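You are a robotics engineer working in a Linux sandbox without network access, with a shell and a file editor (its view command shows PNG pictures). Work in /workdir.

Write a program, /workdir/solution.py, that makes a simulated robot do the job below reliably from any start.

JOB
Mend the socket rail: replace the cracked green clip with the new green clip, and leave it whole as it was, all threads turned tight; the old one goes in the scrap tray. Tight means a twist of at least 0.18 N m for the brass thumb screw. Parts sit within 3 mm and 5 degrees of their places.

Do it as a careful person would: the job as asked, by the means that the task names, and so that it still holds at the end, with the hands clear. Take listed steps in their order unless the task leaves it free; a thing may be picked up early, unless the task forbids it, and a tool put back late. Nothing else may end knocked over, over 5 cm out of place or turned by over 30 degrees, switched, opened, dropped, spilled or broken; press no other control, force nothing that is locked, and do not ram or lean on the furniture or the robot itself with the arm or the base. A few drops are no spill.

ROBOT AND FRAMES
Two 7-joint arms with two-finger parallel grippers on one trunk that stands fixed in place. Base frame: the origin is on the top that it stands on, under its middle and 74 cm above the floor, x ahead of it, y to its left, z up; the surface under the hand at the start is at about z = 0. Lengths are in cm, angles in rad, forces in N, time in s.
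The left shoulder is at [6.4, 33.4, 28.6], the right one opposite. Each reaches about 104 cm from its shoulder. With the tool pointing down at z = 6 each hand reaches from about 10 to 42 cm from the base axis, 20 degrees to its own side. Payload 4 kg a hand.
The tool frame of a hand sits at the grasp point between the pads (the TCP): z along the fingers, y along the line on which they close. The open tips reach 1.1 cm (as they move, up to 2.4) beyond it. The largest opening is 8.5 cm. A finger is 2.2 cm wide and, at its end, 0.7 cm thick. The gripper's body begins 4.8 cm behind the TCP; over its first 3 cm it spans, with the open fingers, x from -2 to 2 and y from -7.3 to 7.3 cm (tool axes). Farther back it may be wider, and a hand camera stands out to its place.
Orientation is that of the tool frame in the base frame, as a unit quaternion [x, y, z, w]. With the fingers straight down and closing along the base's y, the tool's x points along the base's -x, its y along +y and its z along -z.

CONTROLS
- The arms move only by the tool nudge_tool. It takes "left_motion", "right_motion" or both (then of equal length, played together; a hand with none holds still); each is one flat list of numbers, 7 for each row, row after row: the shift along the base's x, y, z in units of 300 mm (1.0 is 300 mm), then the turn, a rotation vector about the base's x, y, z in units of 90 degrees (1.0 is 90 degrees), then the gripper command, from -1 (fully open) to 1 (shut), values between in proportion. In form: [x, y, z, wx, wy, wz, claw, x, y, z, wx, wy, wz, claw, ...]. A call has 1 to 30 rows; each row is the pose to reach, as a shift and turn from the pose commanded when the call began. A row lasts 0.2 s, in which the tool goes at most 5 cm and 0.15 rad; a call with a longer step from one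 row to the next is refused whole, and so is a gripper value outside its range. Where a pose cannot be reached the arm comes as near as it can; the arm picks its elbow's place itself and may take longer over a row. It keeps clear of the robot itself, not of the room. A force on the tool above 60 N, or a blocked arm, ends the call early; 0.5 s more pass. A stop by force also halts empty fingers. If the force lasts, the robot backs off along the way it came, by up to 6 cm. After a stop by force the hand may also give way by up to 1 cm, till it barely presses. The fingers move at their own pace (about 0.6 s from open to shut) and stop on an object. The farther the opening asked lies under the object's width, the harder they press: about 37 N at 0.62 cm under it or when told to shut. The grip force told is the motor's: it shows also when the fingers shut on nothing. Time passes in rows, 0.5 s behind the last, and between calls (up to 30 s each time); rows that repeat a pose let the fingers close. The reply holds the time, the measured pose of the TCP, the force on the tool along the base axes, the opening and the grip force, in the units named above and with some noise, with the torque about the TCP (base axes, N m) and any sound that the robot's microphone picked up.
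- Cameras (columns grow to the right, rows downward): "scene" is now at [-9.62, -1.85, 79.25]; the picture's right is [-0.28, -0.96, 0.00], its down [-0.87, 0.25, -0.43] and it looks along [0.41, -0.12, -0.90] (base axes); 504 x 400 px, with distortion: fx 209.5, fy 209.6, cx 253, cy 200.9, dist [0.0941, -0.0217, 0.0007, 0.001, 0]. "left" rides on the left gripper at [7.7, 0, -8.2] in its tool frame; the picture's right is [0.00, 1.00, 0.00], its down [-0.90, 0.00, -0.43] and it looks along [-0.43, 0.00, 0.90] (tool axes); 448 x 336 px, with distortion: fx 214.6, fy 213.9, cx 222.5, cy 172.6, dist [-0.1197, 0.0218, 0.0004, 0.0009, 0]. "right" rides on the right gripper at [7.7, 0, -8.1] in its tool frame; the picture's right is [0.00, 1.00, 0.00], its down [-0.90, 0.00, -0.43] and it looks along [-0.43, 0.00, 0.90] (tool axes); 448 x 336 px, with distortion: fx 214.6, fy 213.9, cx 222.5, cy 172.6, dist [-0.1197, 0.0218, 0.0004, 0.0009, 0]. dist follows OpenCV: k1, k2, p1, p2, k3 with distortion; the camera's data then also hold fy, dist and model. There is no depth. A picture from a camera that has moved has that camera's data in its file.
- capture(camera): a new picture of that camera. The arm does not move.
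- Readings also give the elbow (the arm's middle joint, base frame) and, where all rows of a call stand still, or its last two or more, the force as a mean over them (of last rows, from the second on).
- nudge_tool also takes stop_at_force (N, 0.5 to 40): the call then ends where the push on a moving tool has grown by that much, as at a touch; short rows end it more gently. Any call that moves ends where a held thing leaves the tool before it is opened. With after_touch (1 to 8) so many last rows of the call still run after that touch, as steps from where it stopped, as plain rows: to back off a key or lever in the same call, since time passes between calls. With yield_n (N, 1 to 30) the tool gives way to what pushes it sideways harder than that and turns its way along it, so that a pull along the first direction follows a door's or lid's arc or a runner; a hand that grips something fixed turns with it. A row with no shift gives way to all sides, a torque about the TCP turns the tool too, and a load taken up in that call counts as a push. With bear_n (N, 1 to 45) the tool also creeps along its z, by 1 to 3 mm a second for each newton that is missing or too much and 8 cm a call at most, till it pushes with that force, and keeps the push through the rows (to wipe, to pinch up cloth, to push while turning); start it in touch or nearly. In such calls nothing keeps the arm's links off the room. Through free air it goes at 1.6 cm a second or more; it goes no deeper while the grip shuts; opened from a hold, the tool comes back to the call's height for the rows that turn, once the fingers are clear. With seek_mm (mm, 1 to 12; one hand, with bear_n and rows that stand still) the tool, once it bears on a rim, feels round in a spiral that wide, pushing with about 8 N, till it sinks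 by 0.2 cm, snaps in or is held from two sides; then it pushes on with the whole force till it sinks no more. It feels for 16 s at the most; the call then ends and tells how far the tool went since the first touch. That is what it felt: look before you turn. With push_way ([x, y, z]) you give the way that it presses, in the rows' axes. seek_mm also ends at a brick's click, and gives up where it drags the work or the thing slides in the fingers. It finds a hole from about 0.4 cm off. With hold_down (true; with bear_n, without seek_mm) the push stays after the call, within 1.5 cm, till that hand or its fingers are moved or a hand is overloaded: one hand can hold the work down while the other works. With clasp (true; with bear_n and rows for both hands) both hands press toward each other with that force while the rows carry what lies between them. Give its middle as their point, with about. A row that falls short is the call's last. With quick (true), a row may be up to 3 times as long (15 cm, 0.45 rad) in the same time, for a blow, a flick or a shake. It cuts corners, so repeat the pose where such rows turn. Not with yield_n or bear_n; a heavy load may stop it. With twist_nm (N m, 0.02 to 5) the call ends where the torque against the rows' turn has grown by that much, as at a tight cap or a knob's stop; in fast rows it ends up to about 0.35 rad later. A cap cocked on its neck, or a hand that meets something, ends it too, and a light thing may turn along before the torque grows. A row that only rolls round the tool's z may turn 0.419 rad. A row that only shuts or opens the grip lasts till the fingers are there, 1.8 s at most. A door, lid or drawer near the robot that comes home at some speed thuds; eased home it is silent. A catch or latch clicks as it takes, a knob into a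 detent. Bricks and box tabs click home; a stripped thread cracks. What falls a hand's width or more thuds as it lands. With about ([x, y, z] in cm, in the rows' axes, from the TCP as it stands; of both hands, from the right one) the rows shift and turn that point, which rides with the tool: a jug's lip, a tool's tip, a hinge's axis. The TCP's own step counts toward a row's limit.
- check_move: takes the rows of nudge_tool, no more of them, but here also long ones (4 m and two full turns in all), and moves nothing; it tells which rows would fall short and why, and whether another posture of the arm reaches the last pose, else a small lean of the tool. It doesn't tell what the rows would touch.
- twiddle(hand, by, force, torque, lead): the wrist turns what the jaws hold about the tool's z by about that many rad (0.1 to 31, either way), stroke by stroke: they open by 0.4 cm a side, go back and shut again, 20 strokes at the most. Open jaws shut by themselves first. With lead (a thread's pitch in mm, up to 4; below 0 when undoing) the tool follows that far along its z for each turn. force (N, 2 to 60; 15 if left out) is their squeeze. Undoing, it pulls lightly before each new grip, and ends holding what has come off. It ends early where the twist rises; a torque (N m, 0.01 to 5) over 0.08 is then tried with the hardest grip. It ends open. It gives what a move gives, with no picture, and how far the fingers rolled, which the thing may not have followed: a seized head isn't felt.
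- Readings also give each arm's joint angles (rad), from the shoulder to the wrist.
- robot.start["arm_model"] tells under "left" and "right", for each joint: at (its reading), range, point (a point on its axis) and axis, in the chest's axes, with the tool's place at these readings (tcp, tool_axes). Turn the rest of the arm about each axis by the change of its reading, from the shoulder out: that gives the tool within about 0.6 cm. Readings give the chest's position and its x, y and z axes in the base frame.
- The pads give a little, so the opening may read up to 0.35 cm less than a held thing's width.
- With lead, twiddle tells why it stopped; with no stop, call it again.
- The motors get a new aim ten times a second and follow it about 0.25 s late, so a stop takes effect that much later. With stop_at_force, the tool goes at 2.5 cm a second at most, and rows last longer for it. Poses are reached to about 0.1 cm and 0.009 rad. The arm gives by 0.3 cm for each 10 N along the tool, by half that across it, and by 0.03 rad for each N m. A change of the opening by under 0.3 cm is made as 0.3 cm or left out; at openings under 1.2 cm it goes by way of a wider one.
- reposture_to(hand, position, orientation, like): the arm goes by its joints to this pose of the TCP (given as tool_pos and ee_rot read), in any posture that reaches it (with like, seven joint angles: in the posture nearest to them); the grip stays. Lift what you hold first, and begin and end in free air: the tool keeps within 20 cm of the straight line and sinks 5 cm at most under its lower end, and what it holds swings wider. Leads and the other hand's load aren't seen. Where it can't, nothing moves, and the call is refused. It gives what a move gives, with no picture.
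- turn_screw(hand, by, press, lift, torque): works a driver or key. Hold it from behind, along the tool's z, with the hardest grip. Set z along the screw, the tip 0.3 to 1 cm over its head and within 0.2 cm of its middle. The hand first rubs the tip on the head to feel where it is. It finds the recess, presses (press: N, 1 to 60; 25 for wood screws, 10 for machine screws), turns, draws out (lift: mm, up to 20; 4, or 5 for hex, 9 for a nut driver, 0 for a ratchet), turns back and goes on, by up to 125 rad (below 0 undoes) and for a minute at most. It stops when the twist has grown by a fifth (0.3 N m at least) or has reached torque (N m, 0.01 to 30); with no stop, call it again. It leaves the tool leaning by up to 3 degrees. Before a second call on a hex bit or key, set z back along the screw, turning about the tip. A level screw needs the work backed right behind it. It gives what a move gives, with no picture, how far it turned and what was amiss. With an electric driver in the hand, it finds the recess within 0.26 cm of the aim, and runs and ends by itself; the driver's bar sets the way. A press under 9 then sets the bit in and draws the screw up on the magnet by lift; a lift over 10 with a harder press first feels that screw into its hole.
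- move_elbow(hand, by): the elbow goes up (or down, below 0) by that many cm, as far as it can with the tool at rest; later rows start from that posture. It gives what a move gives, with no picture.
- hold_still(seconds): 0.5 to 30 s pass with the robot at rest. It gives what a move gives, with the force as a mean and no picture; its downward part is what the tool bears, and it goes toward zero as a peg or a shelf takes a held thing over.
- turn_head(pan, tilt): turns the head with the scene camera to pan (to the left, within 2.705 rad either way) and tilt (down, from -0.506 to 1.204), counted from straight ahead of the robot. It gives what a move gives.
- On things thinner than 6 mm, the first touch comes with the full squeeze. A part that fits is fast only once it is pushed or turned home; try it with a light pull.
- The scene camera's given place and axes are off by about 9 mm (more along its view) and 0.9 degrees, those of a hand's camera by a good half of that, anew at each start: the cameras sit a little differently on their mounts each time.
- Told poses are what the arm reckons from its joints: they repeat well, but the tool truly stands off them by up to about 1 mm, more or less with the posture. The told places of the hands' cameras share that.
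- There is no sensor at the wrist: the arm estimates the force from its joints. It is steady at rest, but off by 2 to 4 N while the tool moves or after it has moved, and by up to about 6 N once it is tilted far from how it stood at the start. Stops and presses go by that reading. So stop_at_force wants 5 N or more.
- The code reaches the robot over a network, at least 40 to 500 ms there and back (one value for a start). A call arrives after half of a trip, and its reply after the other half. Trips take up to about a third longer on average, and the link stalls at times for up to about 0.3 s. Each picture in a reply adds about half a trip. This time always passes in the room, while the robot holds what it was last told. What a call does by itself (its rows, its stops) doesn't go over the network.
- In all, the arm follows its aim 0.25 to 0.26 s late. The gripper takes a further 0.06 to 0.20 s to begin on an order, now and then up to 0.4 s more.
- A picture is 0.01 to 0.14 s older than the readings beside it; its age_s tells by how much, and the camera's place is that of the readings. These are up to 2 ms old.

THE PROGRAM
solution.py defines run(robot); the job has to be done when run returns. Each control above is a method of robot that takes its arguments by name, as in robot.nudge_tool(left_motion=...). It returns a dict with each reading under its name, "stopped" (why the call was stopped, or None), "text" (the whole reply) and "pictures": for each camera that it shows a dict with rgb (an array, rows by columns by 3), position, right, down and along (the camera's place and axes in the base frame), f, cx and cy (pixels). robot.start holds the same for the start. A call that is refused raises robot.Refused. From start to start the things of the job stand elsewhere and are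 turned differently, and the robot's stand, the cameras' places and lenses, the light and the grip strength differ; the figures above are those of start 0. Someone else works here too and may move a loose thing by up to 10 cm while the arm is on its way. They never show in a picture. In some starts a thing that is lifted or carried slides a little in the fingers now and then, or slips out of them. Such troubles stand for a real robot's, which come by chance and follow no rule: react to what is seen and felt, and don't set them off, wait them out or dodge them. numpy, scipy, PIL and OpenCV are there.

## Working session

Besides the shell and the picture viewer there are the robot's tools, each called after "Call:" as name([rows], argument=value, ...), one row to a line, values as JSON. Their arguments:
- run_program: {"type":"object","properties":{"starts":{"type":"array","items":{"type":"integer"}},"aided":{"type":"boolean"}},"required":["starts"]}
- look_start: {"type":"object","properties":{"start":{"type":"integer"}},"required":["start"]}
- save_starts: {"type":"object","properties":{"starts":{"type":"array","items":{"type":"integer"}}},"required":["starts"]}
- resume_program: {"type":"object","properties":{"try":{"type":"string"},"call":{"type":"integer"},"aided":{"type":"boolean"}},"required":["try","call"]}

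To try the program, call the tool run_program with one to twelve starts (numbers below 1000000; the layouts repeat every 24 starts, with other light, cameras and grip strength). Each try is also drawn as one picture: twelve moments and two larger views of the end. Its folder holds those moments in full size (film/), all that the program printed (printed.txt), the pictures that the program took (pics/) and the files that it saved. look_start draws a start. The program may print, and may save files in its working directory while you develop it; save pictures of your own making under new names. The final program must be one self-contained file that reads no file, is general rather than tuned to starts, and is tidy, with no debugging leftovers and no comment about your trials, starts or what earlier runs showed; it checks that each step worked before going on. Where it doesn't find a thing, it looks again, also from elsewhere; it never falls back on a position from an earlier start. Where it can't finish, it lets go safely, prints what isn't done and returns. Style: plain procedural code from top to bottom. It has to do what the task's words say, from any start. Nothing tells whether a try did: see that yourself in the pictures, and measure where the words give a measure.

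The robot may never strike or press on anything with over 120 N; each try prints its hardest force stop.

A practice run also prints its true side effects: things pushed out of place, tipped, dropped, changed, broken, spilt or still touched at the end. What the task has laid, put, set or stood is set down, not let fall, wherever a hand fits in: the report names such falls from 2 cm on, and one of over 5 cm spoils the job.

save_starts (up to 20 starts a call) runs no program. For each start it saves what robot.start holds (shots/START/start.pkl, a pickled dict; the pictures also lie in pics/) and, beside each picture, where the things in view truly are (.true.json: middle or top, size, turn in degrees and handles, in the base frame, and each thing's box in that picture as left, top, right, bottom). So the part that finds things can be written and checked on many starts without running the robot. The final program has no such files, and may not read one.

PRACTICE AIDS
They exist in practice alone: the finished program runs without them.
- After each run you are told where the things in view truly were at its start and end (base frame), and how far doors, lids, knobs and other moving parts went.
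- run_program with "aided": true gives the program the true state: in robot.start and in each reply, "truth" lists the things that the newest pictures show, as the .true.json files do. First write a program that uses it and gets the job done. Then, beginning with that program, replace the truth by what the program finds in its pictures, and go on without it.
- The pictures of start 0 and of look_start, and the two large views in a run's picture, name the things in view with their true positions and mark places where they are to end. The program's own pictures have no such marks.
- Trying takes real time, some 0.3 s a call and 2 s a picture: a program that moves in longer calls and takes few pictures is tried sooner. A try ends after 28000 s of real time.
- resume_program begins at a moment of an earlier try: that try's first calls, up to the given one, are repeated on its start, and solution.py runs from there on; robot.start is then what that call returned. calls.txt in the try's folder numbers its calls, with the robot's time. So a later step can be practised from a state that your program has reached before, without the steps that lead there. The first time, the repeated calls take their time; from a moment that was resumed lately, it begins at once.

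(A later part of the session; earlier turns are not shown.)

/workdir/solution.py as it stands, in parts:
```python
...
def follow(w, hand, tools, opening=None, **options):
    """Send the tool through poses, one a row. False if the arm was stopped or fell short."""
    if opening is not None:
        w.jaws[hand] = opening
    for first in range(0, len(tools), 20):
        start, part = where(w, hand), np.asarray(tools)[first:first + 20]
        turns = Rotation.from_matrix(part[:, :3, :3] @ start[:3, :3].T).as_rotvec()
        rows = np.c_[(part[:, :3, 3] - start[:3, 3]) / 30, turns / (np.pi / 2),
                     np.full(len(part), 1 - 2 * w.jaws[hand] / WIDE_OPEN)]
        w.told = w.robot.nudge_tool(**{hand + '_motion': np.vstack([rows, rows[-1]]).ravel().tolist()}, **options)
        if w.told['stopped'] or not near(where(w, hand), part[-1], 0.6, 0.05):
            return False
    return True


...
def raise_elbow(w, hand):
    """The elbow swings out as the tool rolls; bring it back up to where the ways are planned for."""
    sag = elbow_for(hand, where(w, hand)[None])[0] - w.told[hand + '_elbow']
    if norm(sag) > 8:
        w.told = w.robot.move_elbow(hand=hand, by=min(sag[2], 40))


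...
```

Call:
run_program(starts=[572,573,574,575,576,577,578,579,580,581,582,583])

```text
start 572: the program ran to its end; ended at 985 s after 321 calls; force stops 0; side effects: none; picture: runs/057_start572/film.png
truly, at the start (base frame, cm): socket rail board middle [23.4, -31.9, 1.9], turned -41.0 degrees; red clip middle [11.3, -21.3, 3.6], turned -41.0 degrees; red-banded socket middle [11.3, -21.3, 5.6], turned -41.0 degrees; white clip middle [14.1, -23.8, 3.6], turned -41.0 degrees; white-banded socket middle [14.1, -23.8, 5.6], turned -41.0 degrees; yellow clip middle [17.0, -26.3, 3.6], turned -41.0 degrees; yellow-banded socket middle [17.0, -26.3, 5.6], turned -41.0 degrees; green clip middle [-5.1, -23.0, 1.4], turned -24.0 degrees; green-banded socket middle [19.9, -28.8, 5.6], turned -41.0 degrees; orange clip middle [22.7, -31.3, 3.6], turned -41.0 degrees; orange-banded socket middle [22.7, -31.3, 5.6], turned -41.0 degrees; blue clip middle [25.6, -33.8, 3.6], turned -41.0 degrees; blue-banded socket middle [25.6, -33.8, 5.6], turned -41.0 degrees; end stop middle [28.9, -36.8, 3.0], turned -41.0 degrees; brass thumb screw middle [29.8, -37.5, 3.8], turned -41.0 degrees; cracked green clip middle [19.9, -28.8, 3.6], turned -41.0 degrees
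truly, at the end (base frame, cm): socket rail board middle [23.0, -31.6, 1.9], turned -41.0 degrees; red clip middle [10.7, -21.1, 3.6], turned -41.0 degrees; red-banded socket middle [10.7, -21.1, 5.6], turned -41.0 degrees; white clip middle [13.6, -23.6, 3.6], turned -41.0 degrees; white-banded socket middle [13.6, -23.6, 5.6], turned -40.0 degrees; yellow clip middle [16.5, -26.1, 3.6], turned -41.0 degrees; yellow-banded socket middle [16.4, -26.1, 5.6], turned -41.0 degrees; green clip middle [19.4, -28.6, 3.6], turned -41.0 degrees; green-banded socket middle [19.4, -28.5, 5.6], turned -35.0 degrees; orange clip middle [22.3, -31.0, 3.6], turned -41.0 degrees; orange-banded socket middle [22.3, -31.0, 5.6], turned -41.0 degrees; blue clip middle [25.2, -33.5, 3.6], turned -41.0 degrees; blue-banded socket middle [25.2, -33.5, 5.6], turned -41.0 degrees; end stop middle [28.7, -36.4, 3.0], turned -40.0 degrees; brass thumb screw middle [29.4, -37.1, 3.8], turned 114.0 degrees; cracked green clip middle [48.7, -55.0, 1.8], turned -44.0 degrees
The socket rail is mended.

start 573: the program ran to its end; ended at 897 s after 282 calls; force stops 0; side effects: none; picture: runs/057_start573/film.png
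truly, at the start (base frame, cm): socket rail board middle [24.5, -27.1, 1.9], turned -32.0 degrees; red clip middle [10.9, -18.6, 3.6], turned -32.0 degrees; red-banded socket middle [10.9, -18.6, 5.6], turned -32.0 degrees; white clip middle [14.1, -20.6, 3.6], turned -32.0 degrees; white-banded socket middle [14.1, -20.6, 5.6], turned -32.0 degrees; yellow clip middle [17.3, -22.6, 3.6], turned -32.0 degrees; yellow-banded socket middle [17.3, -22.6, 5.6], turned -32.0 degrees; green clip middle [3.4, -9.3, 1.4], turned -35.0 degrees; green-banded socket middle [20.6, -24.6, 5.6], turned -32.0 degrees; orange clip middle [23.8, -26.6, 3.6], turned -32.0 degrees; orange-banded socket middle [23.8, -26.6, 5.6], turned -32.0 degrees; blue clip middle [27.1, -28.6, 3.6], turned -32.0 degrees; blue-banded socket middle [27.1, -28.6, 5.6], turned -32.0 degrees; end stop middle [30.8, -31.0, 3.0], turned -32.0 degrees; brass thumb screw middle [31.8, -31.6, 3.8], turned -32.0 degrees; cracked green clip middle [20.6, -24.6, 3.6], turned -32.0 degrees
truly, at the end (base frame, cm): socket rail board middle [24.5, -26.9, 1.9], turned -32.0 degrees; red clip middle [10.8, -18.5, 3.6], turned -32.0 degrees; red-banded socket middle [10.7, -18.5, 5.6], turned -31.0 degrees; white clip middle [14.0, -20.5, 3.6], turned -32.0 degrees; white-banded socket middle [14.0, -20.5, 5.6], turned -31.0 degrees; yellow clip middle [17.2, -22.5, 3.6], turned -32.0 degrees; yellow-banded socket middle [17.2, -22.5, 5.6], turned -32.0 degrees; green clip middle [20.5, -24.4, 3.6], turned -32.0 degrees; green-banded socket middle [20.5, -24.4, 5.6], turned -36.0 degrees; orange clip middle [23.7, -26.4, 3.6], turned -32.0 degrees; orange-banded socket middle [23.7, -26.4, 5.6], turned -31.0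 degrees; blue clip middle [27.1, -28.4, 3.6], turned -32.0 degrees; blue-banded socket middle [27.0, -28.4, 5.6], turned -33.0 degrees; end stop middle [30.8, -30.8, 3.0], turned -33.0 degrees; brass thumb screw middle [31.7, -31.4, 3.8], turned 155.0 degrees; cracked green clip middle [48.7, -54.9, 1.8], turned -45.0 degrees
The socket rail is mended.

start 574: the program ran to its end; ended at 792 s after 282 calls; force stops 0; side effects: none; picture: runs/057_start574/film.png
truly, at the start (base frame, cm): socket rail board middle [29.4, -27.5, 1.9], turned -18.0 degrees; red clip middle [14.1, -22.4, 3.6], turned -18.0 degrees; red-banded socket middle [14.1, -22.4, 5.6], turned -18.0 degrees; white clip middle [17.8, -23.6, 3.6], turned -18.0 degrees; white-banded socket middle [17.8, -23.6, 5.6], turned -18.0 degrees; yellow clip middle [21.4, -24.8, 3.6], turned -18.0 degrees; yellow-banded socket middle [21.4, -24.8, 5.6], turned -18.0 degrees; green clip middle [1.1, -25.1, 1.4], turned -32.0 degrees; green-banded socket middle [25.0, -26.0, 5.6], turned -18.0 degrees; orange clip middle [28.6, -27.2, 3.6], turned -18.0 degrees; orange-banded socket middle [28.6, -27.2, 5.6], turned -18.0 degrees; blue clip middle [32.2, -28.4, 3.6], turned -18.0 degrees; blue-banded socket middle [32.2, -28.4, 5.6], turned -18.0 degrees; end stop middle [36.5, -29.8, 3.0], turned -18.0 degrees; brass thumb screw middle [37.5, -30.1, 3.8], turned -18.0 degrees; cracked green clip middle [25.0, -26.0, 3.6], turned -18.0 degrees
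truly, at the end (base frame, cm): socket rail board middle [29.3, -27.4, 1.9], turned -18.0 degrees; red clip middle [14.1, -22.4, 3.6], turned -18.0 degrees; red-banded socket middle [14.1, -22.4, 5.6], turned -18.0 degrees; white clip middle [17.7, -23.6, 3.6], turned -18.0 degrees; white-banded socket middle [17.7, -23.6, 5.6], turned -18.0 degrees; yellow clip middle [21.3, -24.8, 3.6], turned -18.0 degrees; yellow-banded socket middle [21.3, -24.8, 5.6], turned -18.0 degrees; green clip middle [24.9, -26.0, 3.6], turned -18.0 degrees; green-banded socket middle [24.9, -26.0, 5.6], turned -18.0 degrees; orange clip middle [28.6, -27.2, 3.6], turned -18.0 degrees; orange-banded socket middle [28.6, -27.1, 5.6], turned -18.0 degrees; blue clip middle [32.2, -28.4, 3.6], turned -18.0 degrees; blue-banded socket middle [32.2, -28.4, 5.6], turned -18.0 degrees; end stop middle [36.3, -29.8, 3.0], turned -18.0 degrees; brass thumb screw middle [37.3, -30.1, 3.8], turned 105.0 degrees; cracked green clip middle [48.6, -55.0, 1.8], turned -45.0 degrees
The socket rail is mended.

start 575: the program ran to its end; ended at 871 s after 270 calls; force stops 0; side effects: none; picture: runs/057_start575/film.png
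truly, at the start (base frame, cm): socket rail board middle [31.8, -24.2, 1.9], turned -53.0 degrees; red clip middle [22.1, -11.4, 3.6], turned -53.0 degrees; red-banded socket middle [22.1, -11.4, 5.6], turned -53.0 degrees; white clip middle [24.4, -14.5, 3.6], turned -53.0 degrees; white-banded socket middle [24.4, -14.5, 5.6], turned -53.0 degrees; yellow clip middle [26.7, -17.5, 3.6], turned -53.0 degrees; yellow-banded socket middle [26.7, -17.5, 5.6], turned -53.0 degrees; green clip middle [-3.2, -28.0, 1.4], turned -19.0 degrees; green-banded socket middle [29.0, -20.5, 5.6], turned -53.0 degrees; orange clip middle [31.3, -23.6, 3.6], turned -53.0 degrees; orange-banded socket middle [31.3, -23.6, 5.6], turned -53.0 degrees; blue clip middle [33.6, -26.6, 3.6], turned -53.0 degrees; blue-banded socket middle [33.6, -26.6, 5.6], turned -53.0 degrees; end stop middle [36.3, -30.1, 3.0], turned -53.0 degrees; brass thumb screw middle [37.0, -31.0, 3.8], turned -53.0 degrees; cracked green clip middle [29.0, -20.5, 3.6], turned -53.0 degrees
truly, at the end (base frame, cm): socket rail board middle [31.9, -24.2, 1.9], turned -53.0 degrees; red clip middle [22.3, -11.3, 3.6], turned -53.0 degrees; red-banded socket middle [22.3, -11.4, 5.6], turned -52.0 degrees; white clip middle [24.6, -14.4, 3.6], turned -53.0 degrees; white-banded socket middle [24.6, -14.3, 5.6], turned -53.0 degrees; yellow clip middle [26.9, -17.4, 3.6], turned -53.0 degrees; yellow-banded socket middle [26.9, -17.4, 5.6], turned -53.0 degrees; green clip middle [29.2, -20.5, 3.6], turned -53.0 degrees; green-banded socket middle [29.2, -20.4, 5.6], turned -49.0 degrees; orange clip middle [31.5, -23.5, 3.6], turned -53.0 degrees; orange-banded socket middle [31.5, -23.5, 5.6], turned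 -54.0 degrees; blue-banded socket middle [33.8, -26.5, 5.6], turned -54.0 degrees; end stop middle [36.4, -30.1, 3.0], turned -53.0 degrees; brass thumb screw middle [37.0, -31.0, 3.8], turned 120.0 degrees; cracked green clip middle [48.7, -54.9, 1.8], turned -45.0 degrees; scrap tray top [48.4, -54.8, 0.4], turned -45.0 degrees
The socket rail is mended.

start 576: the program ran to its end; ended at 917 s after 276 calls; force stops 0; side effects: none; picture: runs/057_start576/film.png
truly, at the start (base frame, cm): socket rail board middle [19.7, -17.6, 1.9], turned -72.0 degrees; red clip middle [14.6, -2.3, 3.6], turned -72.0 degrees; red-banded socket middle [14.6, -2.3, 5.6], turned -72.0 degrees; white clip middle [15.8, -5.9, 3.6], turned -72.0 degrees; white-banded socket middle [15.8, -5.9, 5.6], turned -72.0 degrees; yellow clip middle [17.0, -9.5, 3.6], turned -72.0 degrees; yellow-banded socket middle [17.0, -9.5, 5.6], turned -72.0 degrees; green clip middle [-3.0, -17.8, 1.4], turned -61.0 degrees; green-banded socket middle [18.2, -13.2, 5.6], turned -72.0 degrees; orange clip middle [19.4, -16.8, 3.6], turned -72.0 degrees; orange-banded socket middle [19.4, -16.8, 5.6], turned -72.0 degrees; blue clip middle [20.6, -20.4, 3.6], turned -72.0 degrees; blue-banded socket middle [20.6, -20.4, 5.6], turned -72.0 degrees; end stop middle [22.0, -24.6, 3.0], turned -72.0 degrees; brass thumb screw middle [22.3, -25.7, 3.8], turned -72.0 degrees; cracked green clip middle [18.2, -13.2, 3.6], turned -72.0 degrees
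truly, at the end (base frame, cm): socket rail board middle [19.7, -17.5, 1.9], turned -71.0 degrees; red clip middle [14.6, -2.3, 3.6], turned -71.0 degrees; red-banded socket middle [14.6, -2.3, 5.6], turned -71.0 degrees; white clip middle [15.8, -5.9, 3.6], turned -71.0 degrees; white-banded socket middle [15.8, -5.9, 5.6], turned -71.0 degrees; yellow clip middle [17.0, -9.5, 3.6], turned -71.0 degrees; yellow-banded socket middle [17.0, -9.5, 5.6], turned -71.0 degrees; green clip middle [18.2, -13.1, 3.6], turned -71.0 degrees; green-banded socket middle [18.2, -13.2, 5.6], turned -70.0 degrees; orange clip middle [19.5, -16.8, 3.6], turned -72.0 degrees; orange-banded socket middle [19.6, -16.8, 5.6], turned -71.0 degrees; blue clip middle [20.7, -20.4, 3.6], turned -72.0 degrees; blue-banded socket middle [20.7, -20.4, 5.6], turned -72.0 degrees; end stop middle [22.1, -24.7, 3.0], turned -72.0 degrees; brass thumb screw middle [22.4, -25.6, 3.8], turned 42.0 degrees; cracked green clip middle [41.3, -47.9, 1.8], turned 45.0 degrees
The socket rail is mended.

start 577: the program ran to its end; ended at 817 s after 282 calls; force stops 0; side effects: none; picture: runs/057_start577/film.png
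truly, at the start (base frame, cm): socket rail board middle [33.3, -25.6, 1.9], turned -52.0 degrees; red clip middle [23.4, -12.9, 3.6], turned -52.0 degrees; red-banded socket middle [23.4, -12.9, 5.6], turned -52.0 degrees; white clip middle [25.7, -15.9, 3.6], turned -52.0 degrees; white-banded socket middle [25.7, -15.9, 5.6], turned -52.0 degrees; yellow clip middle [28.1, -18.9, 3.6], turned -52.0 degrees; yellow-banded socket middle [28.1, -18.9, 5.6], turned -52.0 degrees; green clip middle [2.4, -15.3, 1.4], turned -12.0 degrees; green-banded socket middle [30.4, -21.9, 5.6], turned -52.0 degrees; orange clip middle [32.8, -24.9, 3.6], turned -52.0 degrees; orange-banded socket middle [32.8, -24.9, 5.6], turned -52.0 degrees; blue clip middle [35.2, -27.9, 3.6], turned -52.0 degrees; blue-banded socket middle [35.2, -27.9, 5.6], turned -52.0 degrees; end stop middle [37.9, -31.4, 3.0], turned -52.0 degrees; brass thumb screw middle [38.6, -32.2, 3.8], turned -52.0 degrees; cracked green clip middle [30.4, -21.9, 3.6], turned -52.0 degrees
truly, at the end (base frame, cm): socket rail board middle [33.2, -25.5, 1.9], turned -52.0 degrees; red clip middle [23.3, -12.9, 3.6], turned -52.0 degrees; red-banded socket middle [23.3, -12.9, 5.6], turned -52.0 degrees; white clip middle [25.7, -15.9, 3.6], turned -52.0 degrees; white-banded socket middle [25.7, -15.9, 5.6], turned -52.0 degrees; yellow clip middle [28.0, -18.9, 3.6], turned -52.0 degrees; yellow-banded socket middle [28.0, -18.9, 5.6], turned -52.0 degrees; green clip middle [30.4, -21.9, 3.6], turned -52.0 degrees; green-banded socket middle [30.4, -21.9, 5.6], turned -52.0 degrees; orange clip middle [32.7, -24.9, 3.6], turned -53.0 degrees; orange-banded socket middle [32.7, -24.9, 5.6], turned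 -53.0 degrees; blue clip middle [35.0, -27.9, 3.6], turned -53.0 degrees; blue-banded socket middle [35.0, -27.9, 5.6], turned -53.0 degrees; end stop middle [37.8, -31.4, 3.0], turned -51.0 degrees; brass thumb screw middle [38.5, -32.2, 3.8], turned 81.0 degrees; cracked green clip middle [48.6, -55.1, 1.8], turned -45.0 degrees
The socket rail is mended.

start 578: the program ran to its end; ended at 808 s after 273 calls; force stops 0; side effects: none; picture: runs/057_start578/film.png
truly, at the start (base frame, cm): socket rail board middle [32.1, -28.4, 1.9], turned -43.0 degrees; red clip middle [20.3, -17.5, 3.6], turned -43.0 degrees; red-banded socket middle [20.3, -17.5, 5.6], turned -43.0 degrees; white clip middle [23.1, -20.0, 3.6], turned -43.0 degrees; white-banded socket middle [23.1, -20.0, 5.6], turned -43.0 degrees; yellow clip middle [25.9, -22.6, 3.6], turned -43.0 degrees; yellow-banded socket middle [25.9, -22.6, 5.6], turned -43.0 degrees; green clip middle [6.7, -13.7, 1.4], turned -65.0 degrees; green-banded socket middle [28.7, -25.2, 5.6], turned -43.0 degrees; orange clip middle [31.5, -27.8, 3.6], turned -43.0 degrees; orange-banded socket middle [31.5, -27.8, 5.6], turned -43.0 degrees; blue clip middle [34.3, -30.4, 3.6], turned -43.0 degrees; blue-banded socket middle [34.3, -30.4, 5.6], turned -43.0 degrees; end stop middle [37.5, -33.4, 3.0], turned -43.0 degrees; brass thumb screw middle [38.3, -34.2, 3.8], turned -43.0 degrees; cracked green clip middle [28.7, -25.2, 3.6], turned -43.0 degrees
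truly, at the end (base frame, cm): socket rail board middle [32.0, -28.5, 1.9], turned -43.0 degrees; red clip middle [20.3, -17.5, 3.6], turned -43.0 degrees; red-banded socket middle [20.3, -17.5, 5.6], turned -43.0 degrees; white clip middle [23.1, -20.1, 3.6], turned -43.0 degrees; white-banded socket middle [23.1, -20.1, 5.6], turned -43.0 degrees; yellow clip middle [25.9, -22.7, 3.6], turned -43.0 degrees; yellow-banded socket middle [25.8, -22.7, 5.6], turned -43.0 degrees; green clip middle [28.6, -25.3, 3.6], turned -43.0 degrees; green-banded socket middle [28.6, -25.2, 5.6], turned -43.0 degrees; orange clip middle [31.4, -27.9, 3.6], turned -43.0 degrees; orange-banded socket middle [31.5, -27.9, 5.6], turned -44.0 degrees; blue clip middle [34.1, -30.5, 3.6], turned -43.0 degrees; blue-banded socket middle [34.2, -30.5, 5.6], turned -42.0 degrees; end stop middle [37.4, -33.5, 3.0], turned -42.0 degrees; brass thumb screw middle [38.2, -34.3, 3.8], turned 77.0 degrees; cracked green clip middle [48.7, -55.0, 1.8], turned -46.0 degrees
The socket rail is mended.

start 579: the program ran to its end; ended at 769 s after 262 calls; force stops 0; side effects: none; picture: runs/057_start579/film.png
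truly, at the start (base frame, cm): socket rail board middle [44.6, 30.9, 1.9], turned -117.0 degrees; red clip middle [51.9, 45.3, 3.6], turned -117.0 degrees; red-banded socket middle [51.9, 45.3, 5.6], turned -117.0 degrees; white clip middle [50.2, 41.9, 3.6], turned -117.0 degrees; white-banded socket middle [50.2, 41.9, 5.6], turned -117.0 degrees; yellow clip middle [48.4, 38.5, 3.6], turned -117.0 degrees; yellow-banded socket middle [48.4, 38.5, 5.6], turned -117.0 degrees; green clip middle [45.9, 56.2, 1.4], turned -147.0 degrees; green-banded socket middle [46.7, 35.1, 5.6], turned -117.0 degrees; orange clip middle [45.0, 31.7, 3.6], turned -117.0 degrees; orange-banded socket middle [45.0, 31.7, 5.6], turned -117.0 degrees; blue clip middle [43.3, 28.3, 3.6], turned -117.0 degrees; blue-banded socket middle [43.3, 28.3, 5.6], turned -117.0 degrees; end stop middle [41.2, 24.3, 3.0], turned -117.0 degrees; brass thumb screw middle [40.7, 23.3, 3.8], turned -117.0 degrees; cracked green clip middle [46.7, 35.1, 3.6], turned -117.0 degrees
truly, at the end (base frame, cm): socket rail board middle [44.5, 30.9, 1.9], turned -117.0 degrees; red clip middle [51.8, 45.2, 3.6], turned -117.0 degrees; red-banded socket middle [51.9, 45.2, 5.6], turned -117.0 degrees; white clip middle [50.1, 41.8, 3.6], turned -117.0 degrees; white-banded socket middle [50.1, 41.9, 5.6], turned -117.0 degrees; yellow clip middle [48.4, 38.4, 3.6], turned -117.0 degrees; yellow-banded socket middle [48.4, 38.5, 5.6], turned -117.0 degrees; green clip middle [46.6, 35.1, 3.6], turned -117.0 degrees; green-banded socket middle [46.6, 35.1, 5.6], turned -117.0 degrees; orange clip middle [44.9, 31.7, 3.6], turned -117.0 degrees; orange-banded socket middle [44.9, 31.6, 5.6], turned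 -117.0 degrees; blue clip middle [43.2, 28.2, 3.6], turned -117.0 degrees; blue-banded socket middle [43.2, 28.2, 5.6], turned -117.0 degrees; end stop middle [41.1, 24.2, 3.0], turned -117.0 degrees; brass thumb screw middle [40.7, 23.3, 3.8], turned 35.0 degrees; cracked green clip middle [16.4, 19.1, 1.8], turned -127.0 degrees
The socket rail is mended.

start 580: the program ran to its end; ended at 784 s after 263 calls; force stops 0; side effects: none; picture: runs/057_start580/film.png
truly, at the start (base frame, cm): socket rail board middle [17.7, -19.3, 1.9], turned -44.0 degrees; red clip middle [6.2, -8.1, 3.6], turned -44.0 degrees; red-banded socket middle [6.2, -8.1, 5.6], turned -44.0 degrees; white clip middle [8.9, -10.7, 3.6], turned -44.0 degrees; white-banded socket middle [8.9, -10.7, 5.6], turned -44.0 degrees; yellow clip middle [11.6, -13.4, 3.6], turned -44.0 degrees; yellow-banded socket middle [11.6, -13.4, 5.6], turned -44.0 degrees; green clip middle [-2.1, -19.3, 1.4], turned 4.0 degrees; green-banded socket middle [14.4, -16.1, 5.6], turned -44.0 degrees; orange clip middle [17.1, -18.7, 3.6], turned -44.0 degrees; orange-banded socket middle [17.1, -18.7, 5.6], turned -44.0 degrees; blue clip middle [19.8, -21.4, 3.6], turned -44.0 degrees; blue-banded socket middle [19.8, -21.4, 5.6], turned -44.0 degrees; end stop middle [23.0, -24.5, 3.0], turned -44.0 degrees; brass thumb screw middle [23.8, -25.3, 3.8], turned -44.0 degrees; cracked green clip middle [14.4, -16.1, 3.6], turned -44.0 degrees
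truly, at the end (base frame, cm): socket rail board middle [17.7, -19.3, 1.9], turned -44.0 degrees; red clip middle [6.2, -8.0, 3.6], turned -44.0 degrees; red-banded socket middle [6.2, -8.0, 5.6], turned -44.0 degrees; white clip middle [8.9, -10.7, 3.6], turned -44.0 degrees; white-banded socket middle [8.9, -10.7, 5.6], turned -44.0 degrees; yellow clip middle [11.6, -13.3, 3.6], turned -44.0 degrees; yellow-banded socket middle [11.6, -13.3, 5.6], turned -45.0 degrees; green clip middle [14.4, -16.0, 3.6], turned -44.0 degrees; green-banded socket middle [14.5, -16.0, 5.6], turned -45.0 degrees; orange clip middle [17.2, -18.7, 3.6], turned -44.0 degrees; orange-banded socket middle [17.2, -18.6, 5.6], turned -44.0 degrees; blue clip middle [19.9, -21.3, 3.6], turned -44.0 degrees; blue-banded socket middle [19.8, -21.4, 5.6], turned -45.0 degrees; end stop middle [23.0, -24.5, 3.0], turned -44.0 degrees; brass thumb screw middle [23.8, -25.2, 3.8], turned 81.0 degrees; cracked green clip middle [48.2, -54.6, 1.8], turned 15.0 degrees
The socket rail is mended.

start 581: the program ran to its end; ended at 945 s after 291 calls; force stops 0; side effects: none; picture: runs/057_start581/film.png
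truly, at the start (base frame, cm): socket rail board middle [26.4, 25.2, 1.9], turned -102.0 degrees; red clip middle [29.7, 41.0, 3.6], turned -102.0 degrees; red-banded socket middle [29.7, 41.0, 5.6], turned -102.0 degrees; white clip middle [28.9, 37.3, 3.6], turned -102.0 degrees; white-banded socket middle [28.9, 37.3, 5.6], turned -102.0 degrees; yellow clip middle [28.1, 33.5, 3.6], turned -102.0 degrees; yellow-banded socket middle [28.1, 33.5, 5.6], turned -102.0 degrees; green clip middle [4.7, 51.5, 1.4], turned -81.0 degrees; green-banded socket middle [27.4, 29.8, 5.6], turned -102.0 degrees; orange clip middle [26.6, 26.1, 3.6], turned -102.0 degrees; orange-banded socket middle [26.6, 26.1, 5.6], turned -102.0 degrees; blue clip middle [25.8, 22.3, 3.6], turned -102.0 degrees; blue-banded socket middle [25.8, 22.3, 5.6], turned -102.0 degrees; end stop middle [24.9, 18.0, 3.0], turned -102.0 degrees; brass thumb screw middle [24.7, 16.9, 3.8], turned -102.0 degrees; cracked green clip middle [27.4, 29.8, 3.6], turned -102.0 degrees
truly, at the end (base frame, cm): socket rail board middle [26.4, 25.3, 1.9], turned -102.0 degrees; red clip middle [29.7, 41.1, 3.6], turned -102.0 degrees; red-banded socket middle [29.7, 41.1, 5.6], turned -102.0 degrees; white clip middle [28.9, 37.3, 3.6], turned -102.0 degrees; white-banded socket middle [28.9, 37.3, 5.6], turned -102.0 degrees; yellow clip middle [28.1, 33.6, 3.6], turned -102.0 degrees; yellow-banded socket middle [28.2, 33.6, 5.6], turned -102.0 degrees; green clip middle [27.4, 29.8, 3.6], turned -102.0 degrees; green-banded socket middle [27.4, 29.8, 5.6], turned -102.0 degrees; orange clip middle [26.6, 26.1, 3.6], turned -102.0 degrees; orange-banded socket middle [26.5, 26.1, 5.6], turned -101.0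 degrees; blue clip middle [25.8, 22.3, 3.6], turned -102.0 degrees; blue-banded socket middle [25.8, 22.4, 5.6], turned -102.0 degrees; end stop middle [24.8, 18.0, 3.0], turned -102.0 degrees; brass thumb screw middle [24.6, 17.0, 3.8], turned -78.0 degrees; cracked green clip middle [15.1, -12.9, 1.8], turned -30.0 degrees
The socket rail is mended.

start 582: the program ran to its end; ended at 913 s after 281 calls; force stops 0; side effects: none; picture: runs/057_start582/film.png
truly, at the start (base frame, cm): socket rail board middle [27.9, -26.7, 1.9], turned -46.0 degrees; red clip middle [16.7, -15.1, 3.6], turned -46.0 degrees; red-banded socket middle [16.7, -15.1, 5.6], turned -46.0 degrees; white clip middle [19.4, -17.8, 3.6], turned -46.0 degrees; white-banded socket middle [19.4, -17.8, 5.6], turned -46.0 degrees; yellow clip middle [22.0, -20.6, 3.6], turned -46.0 degrees; yellow-banded socket middle [22.0, -20.6, 5.6], turned -46.0 degrees; green clip middle [7.1, -12.9, 1.4], turned -8.0 degrees; green-banded socket middle [24.7, -23.3, 5.6], turned -46.0 degrees; orange clip middle [27.3, -26.1, 3.6], turned -46.0 degrees; orange-banded socket middle [27.3, -26.1, 5.6], turned -46.0 degrees; blue clip middle [30.0, -28.8, 3.6], turned -46.0 degrees; blue-banded socket middle [30.0, -28.8, 5.6], turned -46.0 degrees; end stop middle [33.0, -32.0, 3.0], turned -46.0 degrees; brass thumb screw middle [33.8, -32.8, 3.8], turned -46.0 degrees; cracked green clip middle [24.7, -23.3, 3.6], turned -46.0 degrees
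truly, at the end (base frame, cm): socket rail board middle [27.8, -26.7, 1.9], turned -46.0 degrees; red clip middle [16.7, -15.1, 3.6], turned -46.0 degrees; red-banded socket middle [16.7, -15.1, 5.6], turned -47.0 degrees; white clip middle [19.3, -17.8, 3.6], turned -46.0 degrees; white-banded socket middle [19.3, -17.8, 5.6], turned -46.0 degrees; yellow clip middle [22.0, -20.6, 3.6], turned -46.0 degrees; yellow-banded socket middle [22.0, -20.6, 5.6], turned -46.0 degrees; green clip middle [24.6, -23.3, 3.6], turned -46.0 degrees; green-banded socket middle [24.5, -23.4, 5.6], turned -46.0 degrees; orange clip middle [27.2, -26.1, 3.6], turned -46.0 degrees; orange-banded socket middle [27.1, -26.1, 5.6], turned -46.0 degrees; blue clip middle [29.8, -28.9, 3.6], turned -47.0 degrees; blue-banded socket middle [29.8, -28.9, 5.6], turned -47.0 degrees; end stop middle [32.9, -32.1, 3.0], turned -46.0 degrees; brass thumb screw middle [33.7, -32.9, 3.8], turned 75.0 degrees; cracked green clip middle [48.5, -55.1, 1.8], turned -45.0 degrees
The socket rail is mended.

start 583: the program ran to its end; ended at 800 s after 264 calls; force stops 0; side effects: none; picture: runs/057_start583/film.png
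truly, at the start (base frame, cm): socket rail board middle [35.0, -24.6, 1.9], turned -16.0 degrees; red clip middle [19.5, -20.1, 3.6], turned -16.0 degrees; red-banded socket middle [19.5, -20.1, 5.6], turned -16.0 degrees; white clip middle [23.2, -21.2, 3.6], turned -16.0 degrees; white-banded socket middle [23.2, -21.2, 5.6], turned -16.0 degrees; yellow clip middle [26.8, -22.2, 3.6], turned -16.0 degrees; yellow-banded socket middle [26.8, -22.2, 5.6], turned -16.0 degrees; green clip middle [-5.1, -19.1, 1.4], turned -28.0 degrees; green-banded socket middle [30.5, -23.3, 5.6], turned -16.0 degrees; orange clip middle [34.1, -24.4, 3.6], turned -16.0 degrees; orange-banded socket middle [34.1, -24.4, 5.6], turned -16.0 degrees; blue clip middle [37.8, -25.4, 3.6], turned -16.0 degrees; blue-banded socket middle [37.8, -25.4, 5.6], turned -16.0 degrees; end stop middle [42.1, -26.7, 3.0], turned -16.0 degrees; brass thumb screw middle [43.1, -27.0, 3.8], turned -16.0 degrees; cracked green clip middle [30.5, -23.3, 3.6], turned -16.0 degrees
truly, at the end (base frame, cm): socket rail board middle [34.9, -24.6, 1.9], turned -16.0 degrees; red clip middle [19.5, -20.1, 3.6], turned -16.0 degrees; red-banded socket middle [19.5, -20.1, 5.6], turned -16.0 degrees; white clip middle [23.1, -21.2, 3.6], turned -16.0 degrees; white-banded socket middle [23.2, -21.2, 5.6], turned -16.0 degrees; yellow clip middle [26.8, -22.2, 3.6], turned -16.0 degrees; yellow-banded socket middle [26.8, -22.2, 5.6], turned -16.0 degrees; green clip middle [30.4, -23.3, 3.6], turned -16.0 degrees; green-banded socket middle [30.4, -23.4, 5.6], turned -16.0 degrees; orange clip middle [34.1, -24.4, 3.6], turned -16.0 degrees; orange-banded socket middle [34.1, -24.4, 5.6], turned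 -17.0 degrees; blue clip middle [37.8, -25.5, 3.6], turned -16.0 degrees; blue-banded socket middle [37.8, -25.5, 5.6], turned -16.0 degrees; end stop middle [42.1, -26.7, 3.0], turned -17.0 degrees; brass thumb screw middle [43.1, -27.0, 3.8], turned 112.0 degrees; cracked green clip middle [48.7, -55.1, 1.8], turned -45.0 degrees
The socket rail is mended.
```

```bash
cd /workdir; awk '{print $4}' runs/057_start572/calls.txt | sed 's/nudge_tool/n/;s/capture/C/;s/move_elbow/e/;s/twiddle/T/' | tr -d '\n'; echo; awk '{print $4}' runs/057_start573/calls.txt | sed 's/nudge_tool/n/;s/capture/C/;s/move_elbow/e/;s/twiddle/T/' | tr -d '\n'; echo; grep twiddle runs/057_start572/calls.txt | tr '\n' ';'; cmp solution.py dev/solution_057.py
```

```text
nnCnnnnnnCnnnnnnCnCnCnnCnCnnnnCnCnnnnnnCnnnTnnTnnTnnTnnnnnnnnnenCnCnnnCnnnnnnnnnCnCnnnnnnnCnnnnnnCnnnnnnnCnCnnnnnnnCnnnenCnnnnnnnnnnnCnnnnCnnnnnnnnnnnnCnnnnnnnCnnCnnnCnnnCnnnnnCnnnnCnnCnnnnnnnCnnnnCnnCnnnnnnCnnnnCnnnnnnCnnnnnnnCnCnnnCnCnnnCnCnnnnCnnnnnnnCnnnnnCnnnnnnnCnCnnnnnnCnnnCCnnCnnnnnnnTnnnnnTnnTnnTnnTnnnnnnCnCnnn
nnCnnnnnnnCnnnnneneCnnCneCnnCnnCnCnnnnneCnnnnnennCnnnnnCnnnTnnTnnTnnTnnnnnnnCneCnnnCnnnnnnnnnCnCnnnnnnnCnnnnnCnnnnnnnCnCnnnnnnnCnnnCnnnnnnnnnnCnnnCnnnnnnCnnnnCnnnnnCnnnnnnnCnnnnCnnCnnnnnnCnnnCnnnnnnCnnnnnnnCnCnnnnnnnCnCnnnnnnnCnnCnnnnnnCnnnnCCnnnnnnCnnnnnnnTnnTnnTnnTnnTnnnnnnCnCnnn
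44 94.9 s twiddle;47 161.3 s twiddle;50 227.5 s twiddle;53 282.3 s twiddle;294 790.5 s twiddle;300 856.6 s twiddle;303 915.1 s twiddle;306 941.2 s twiddle;309 961.8 s twiddle;
```

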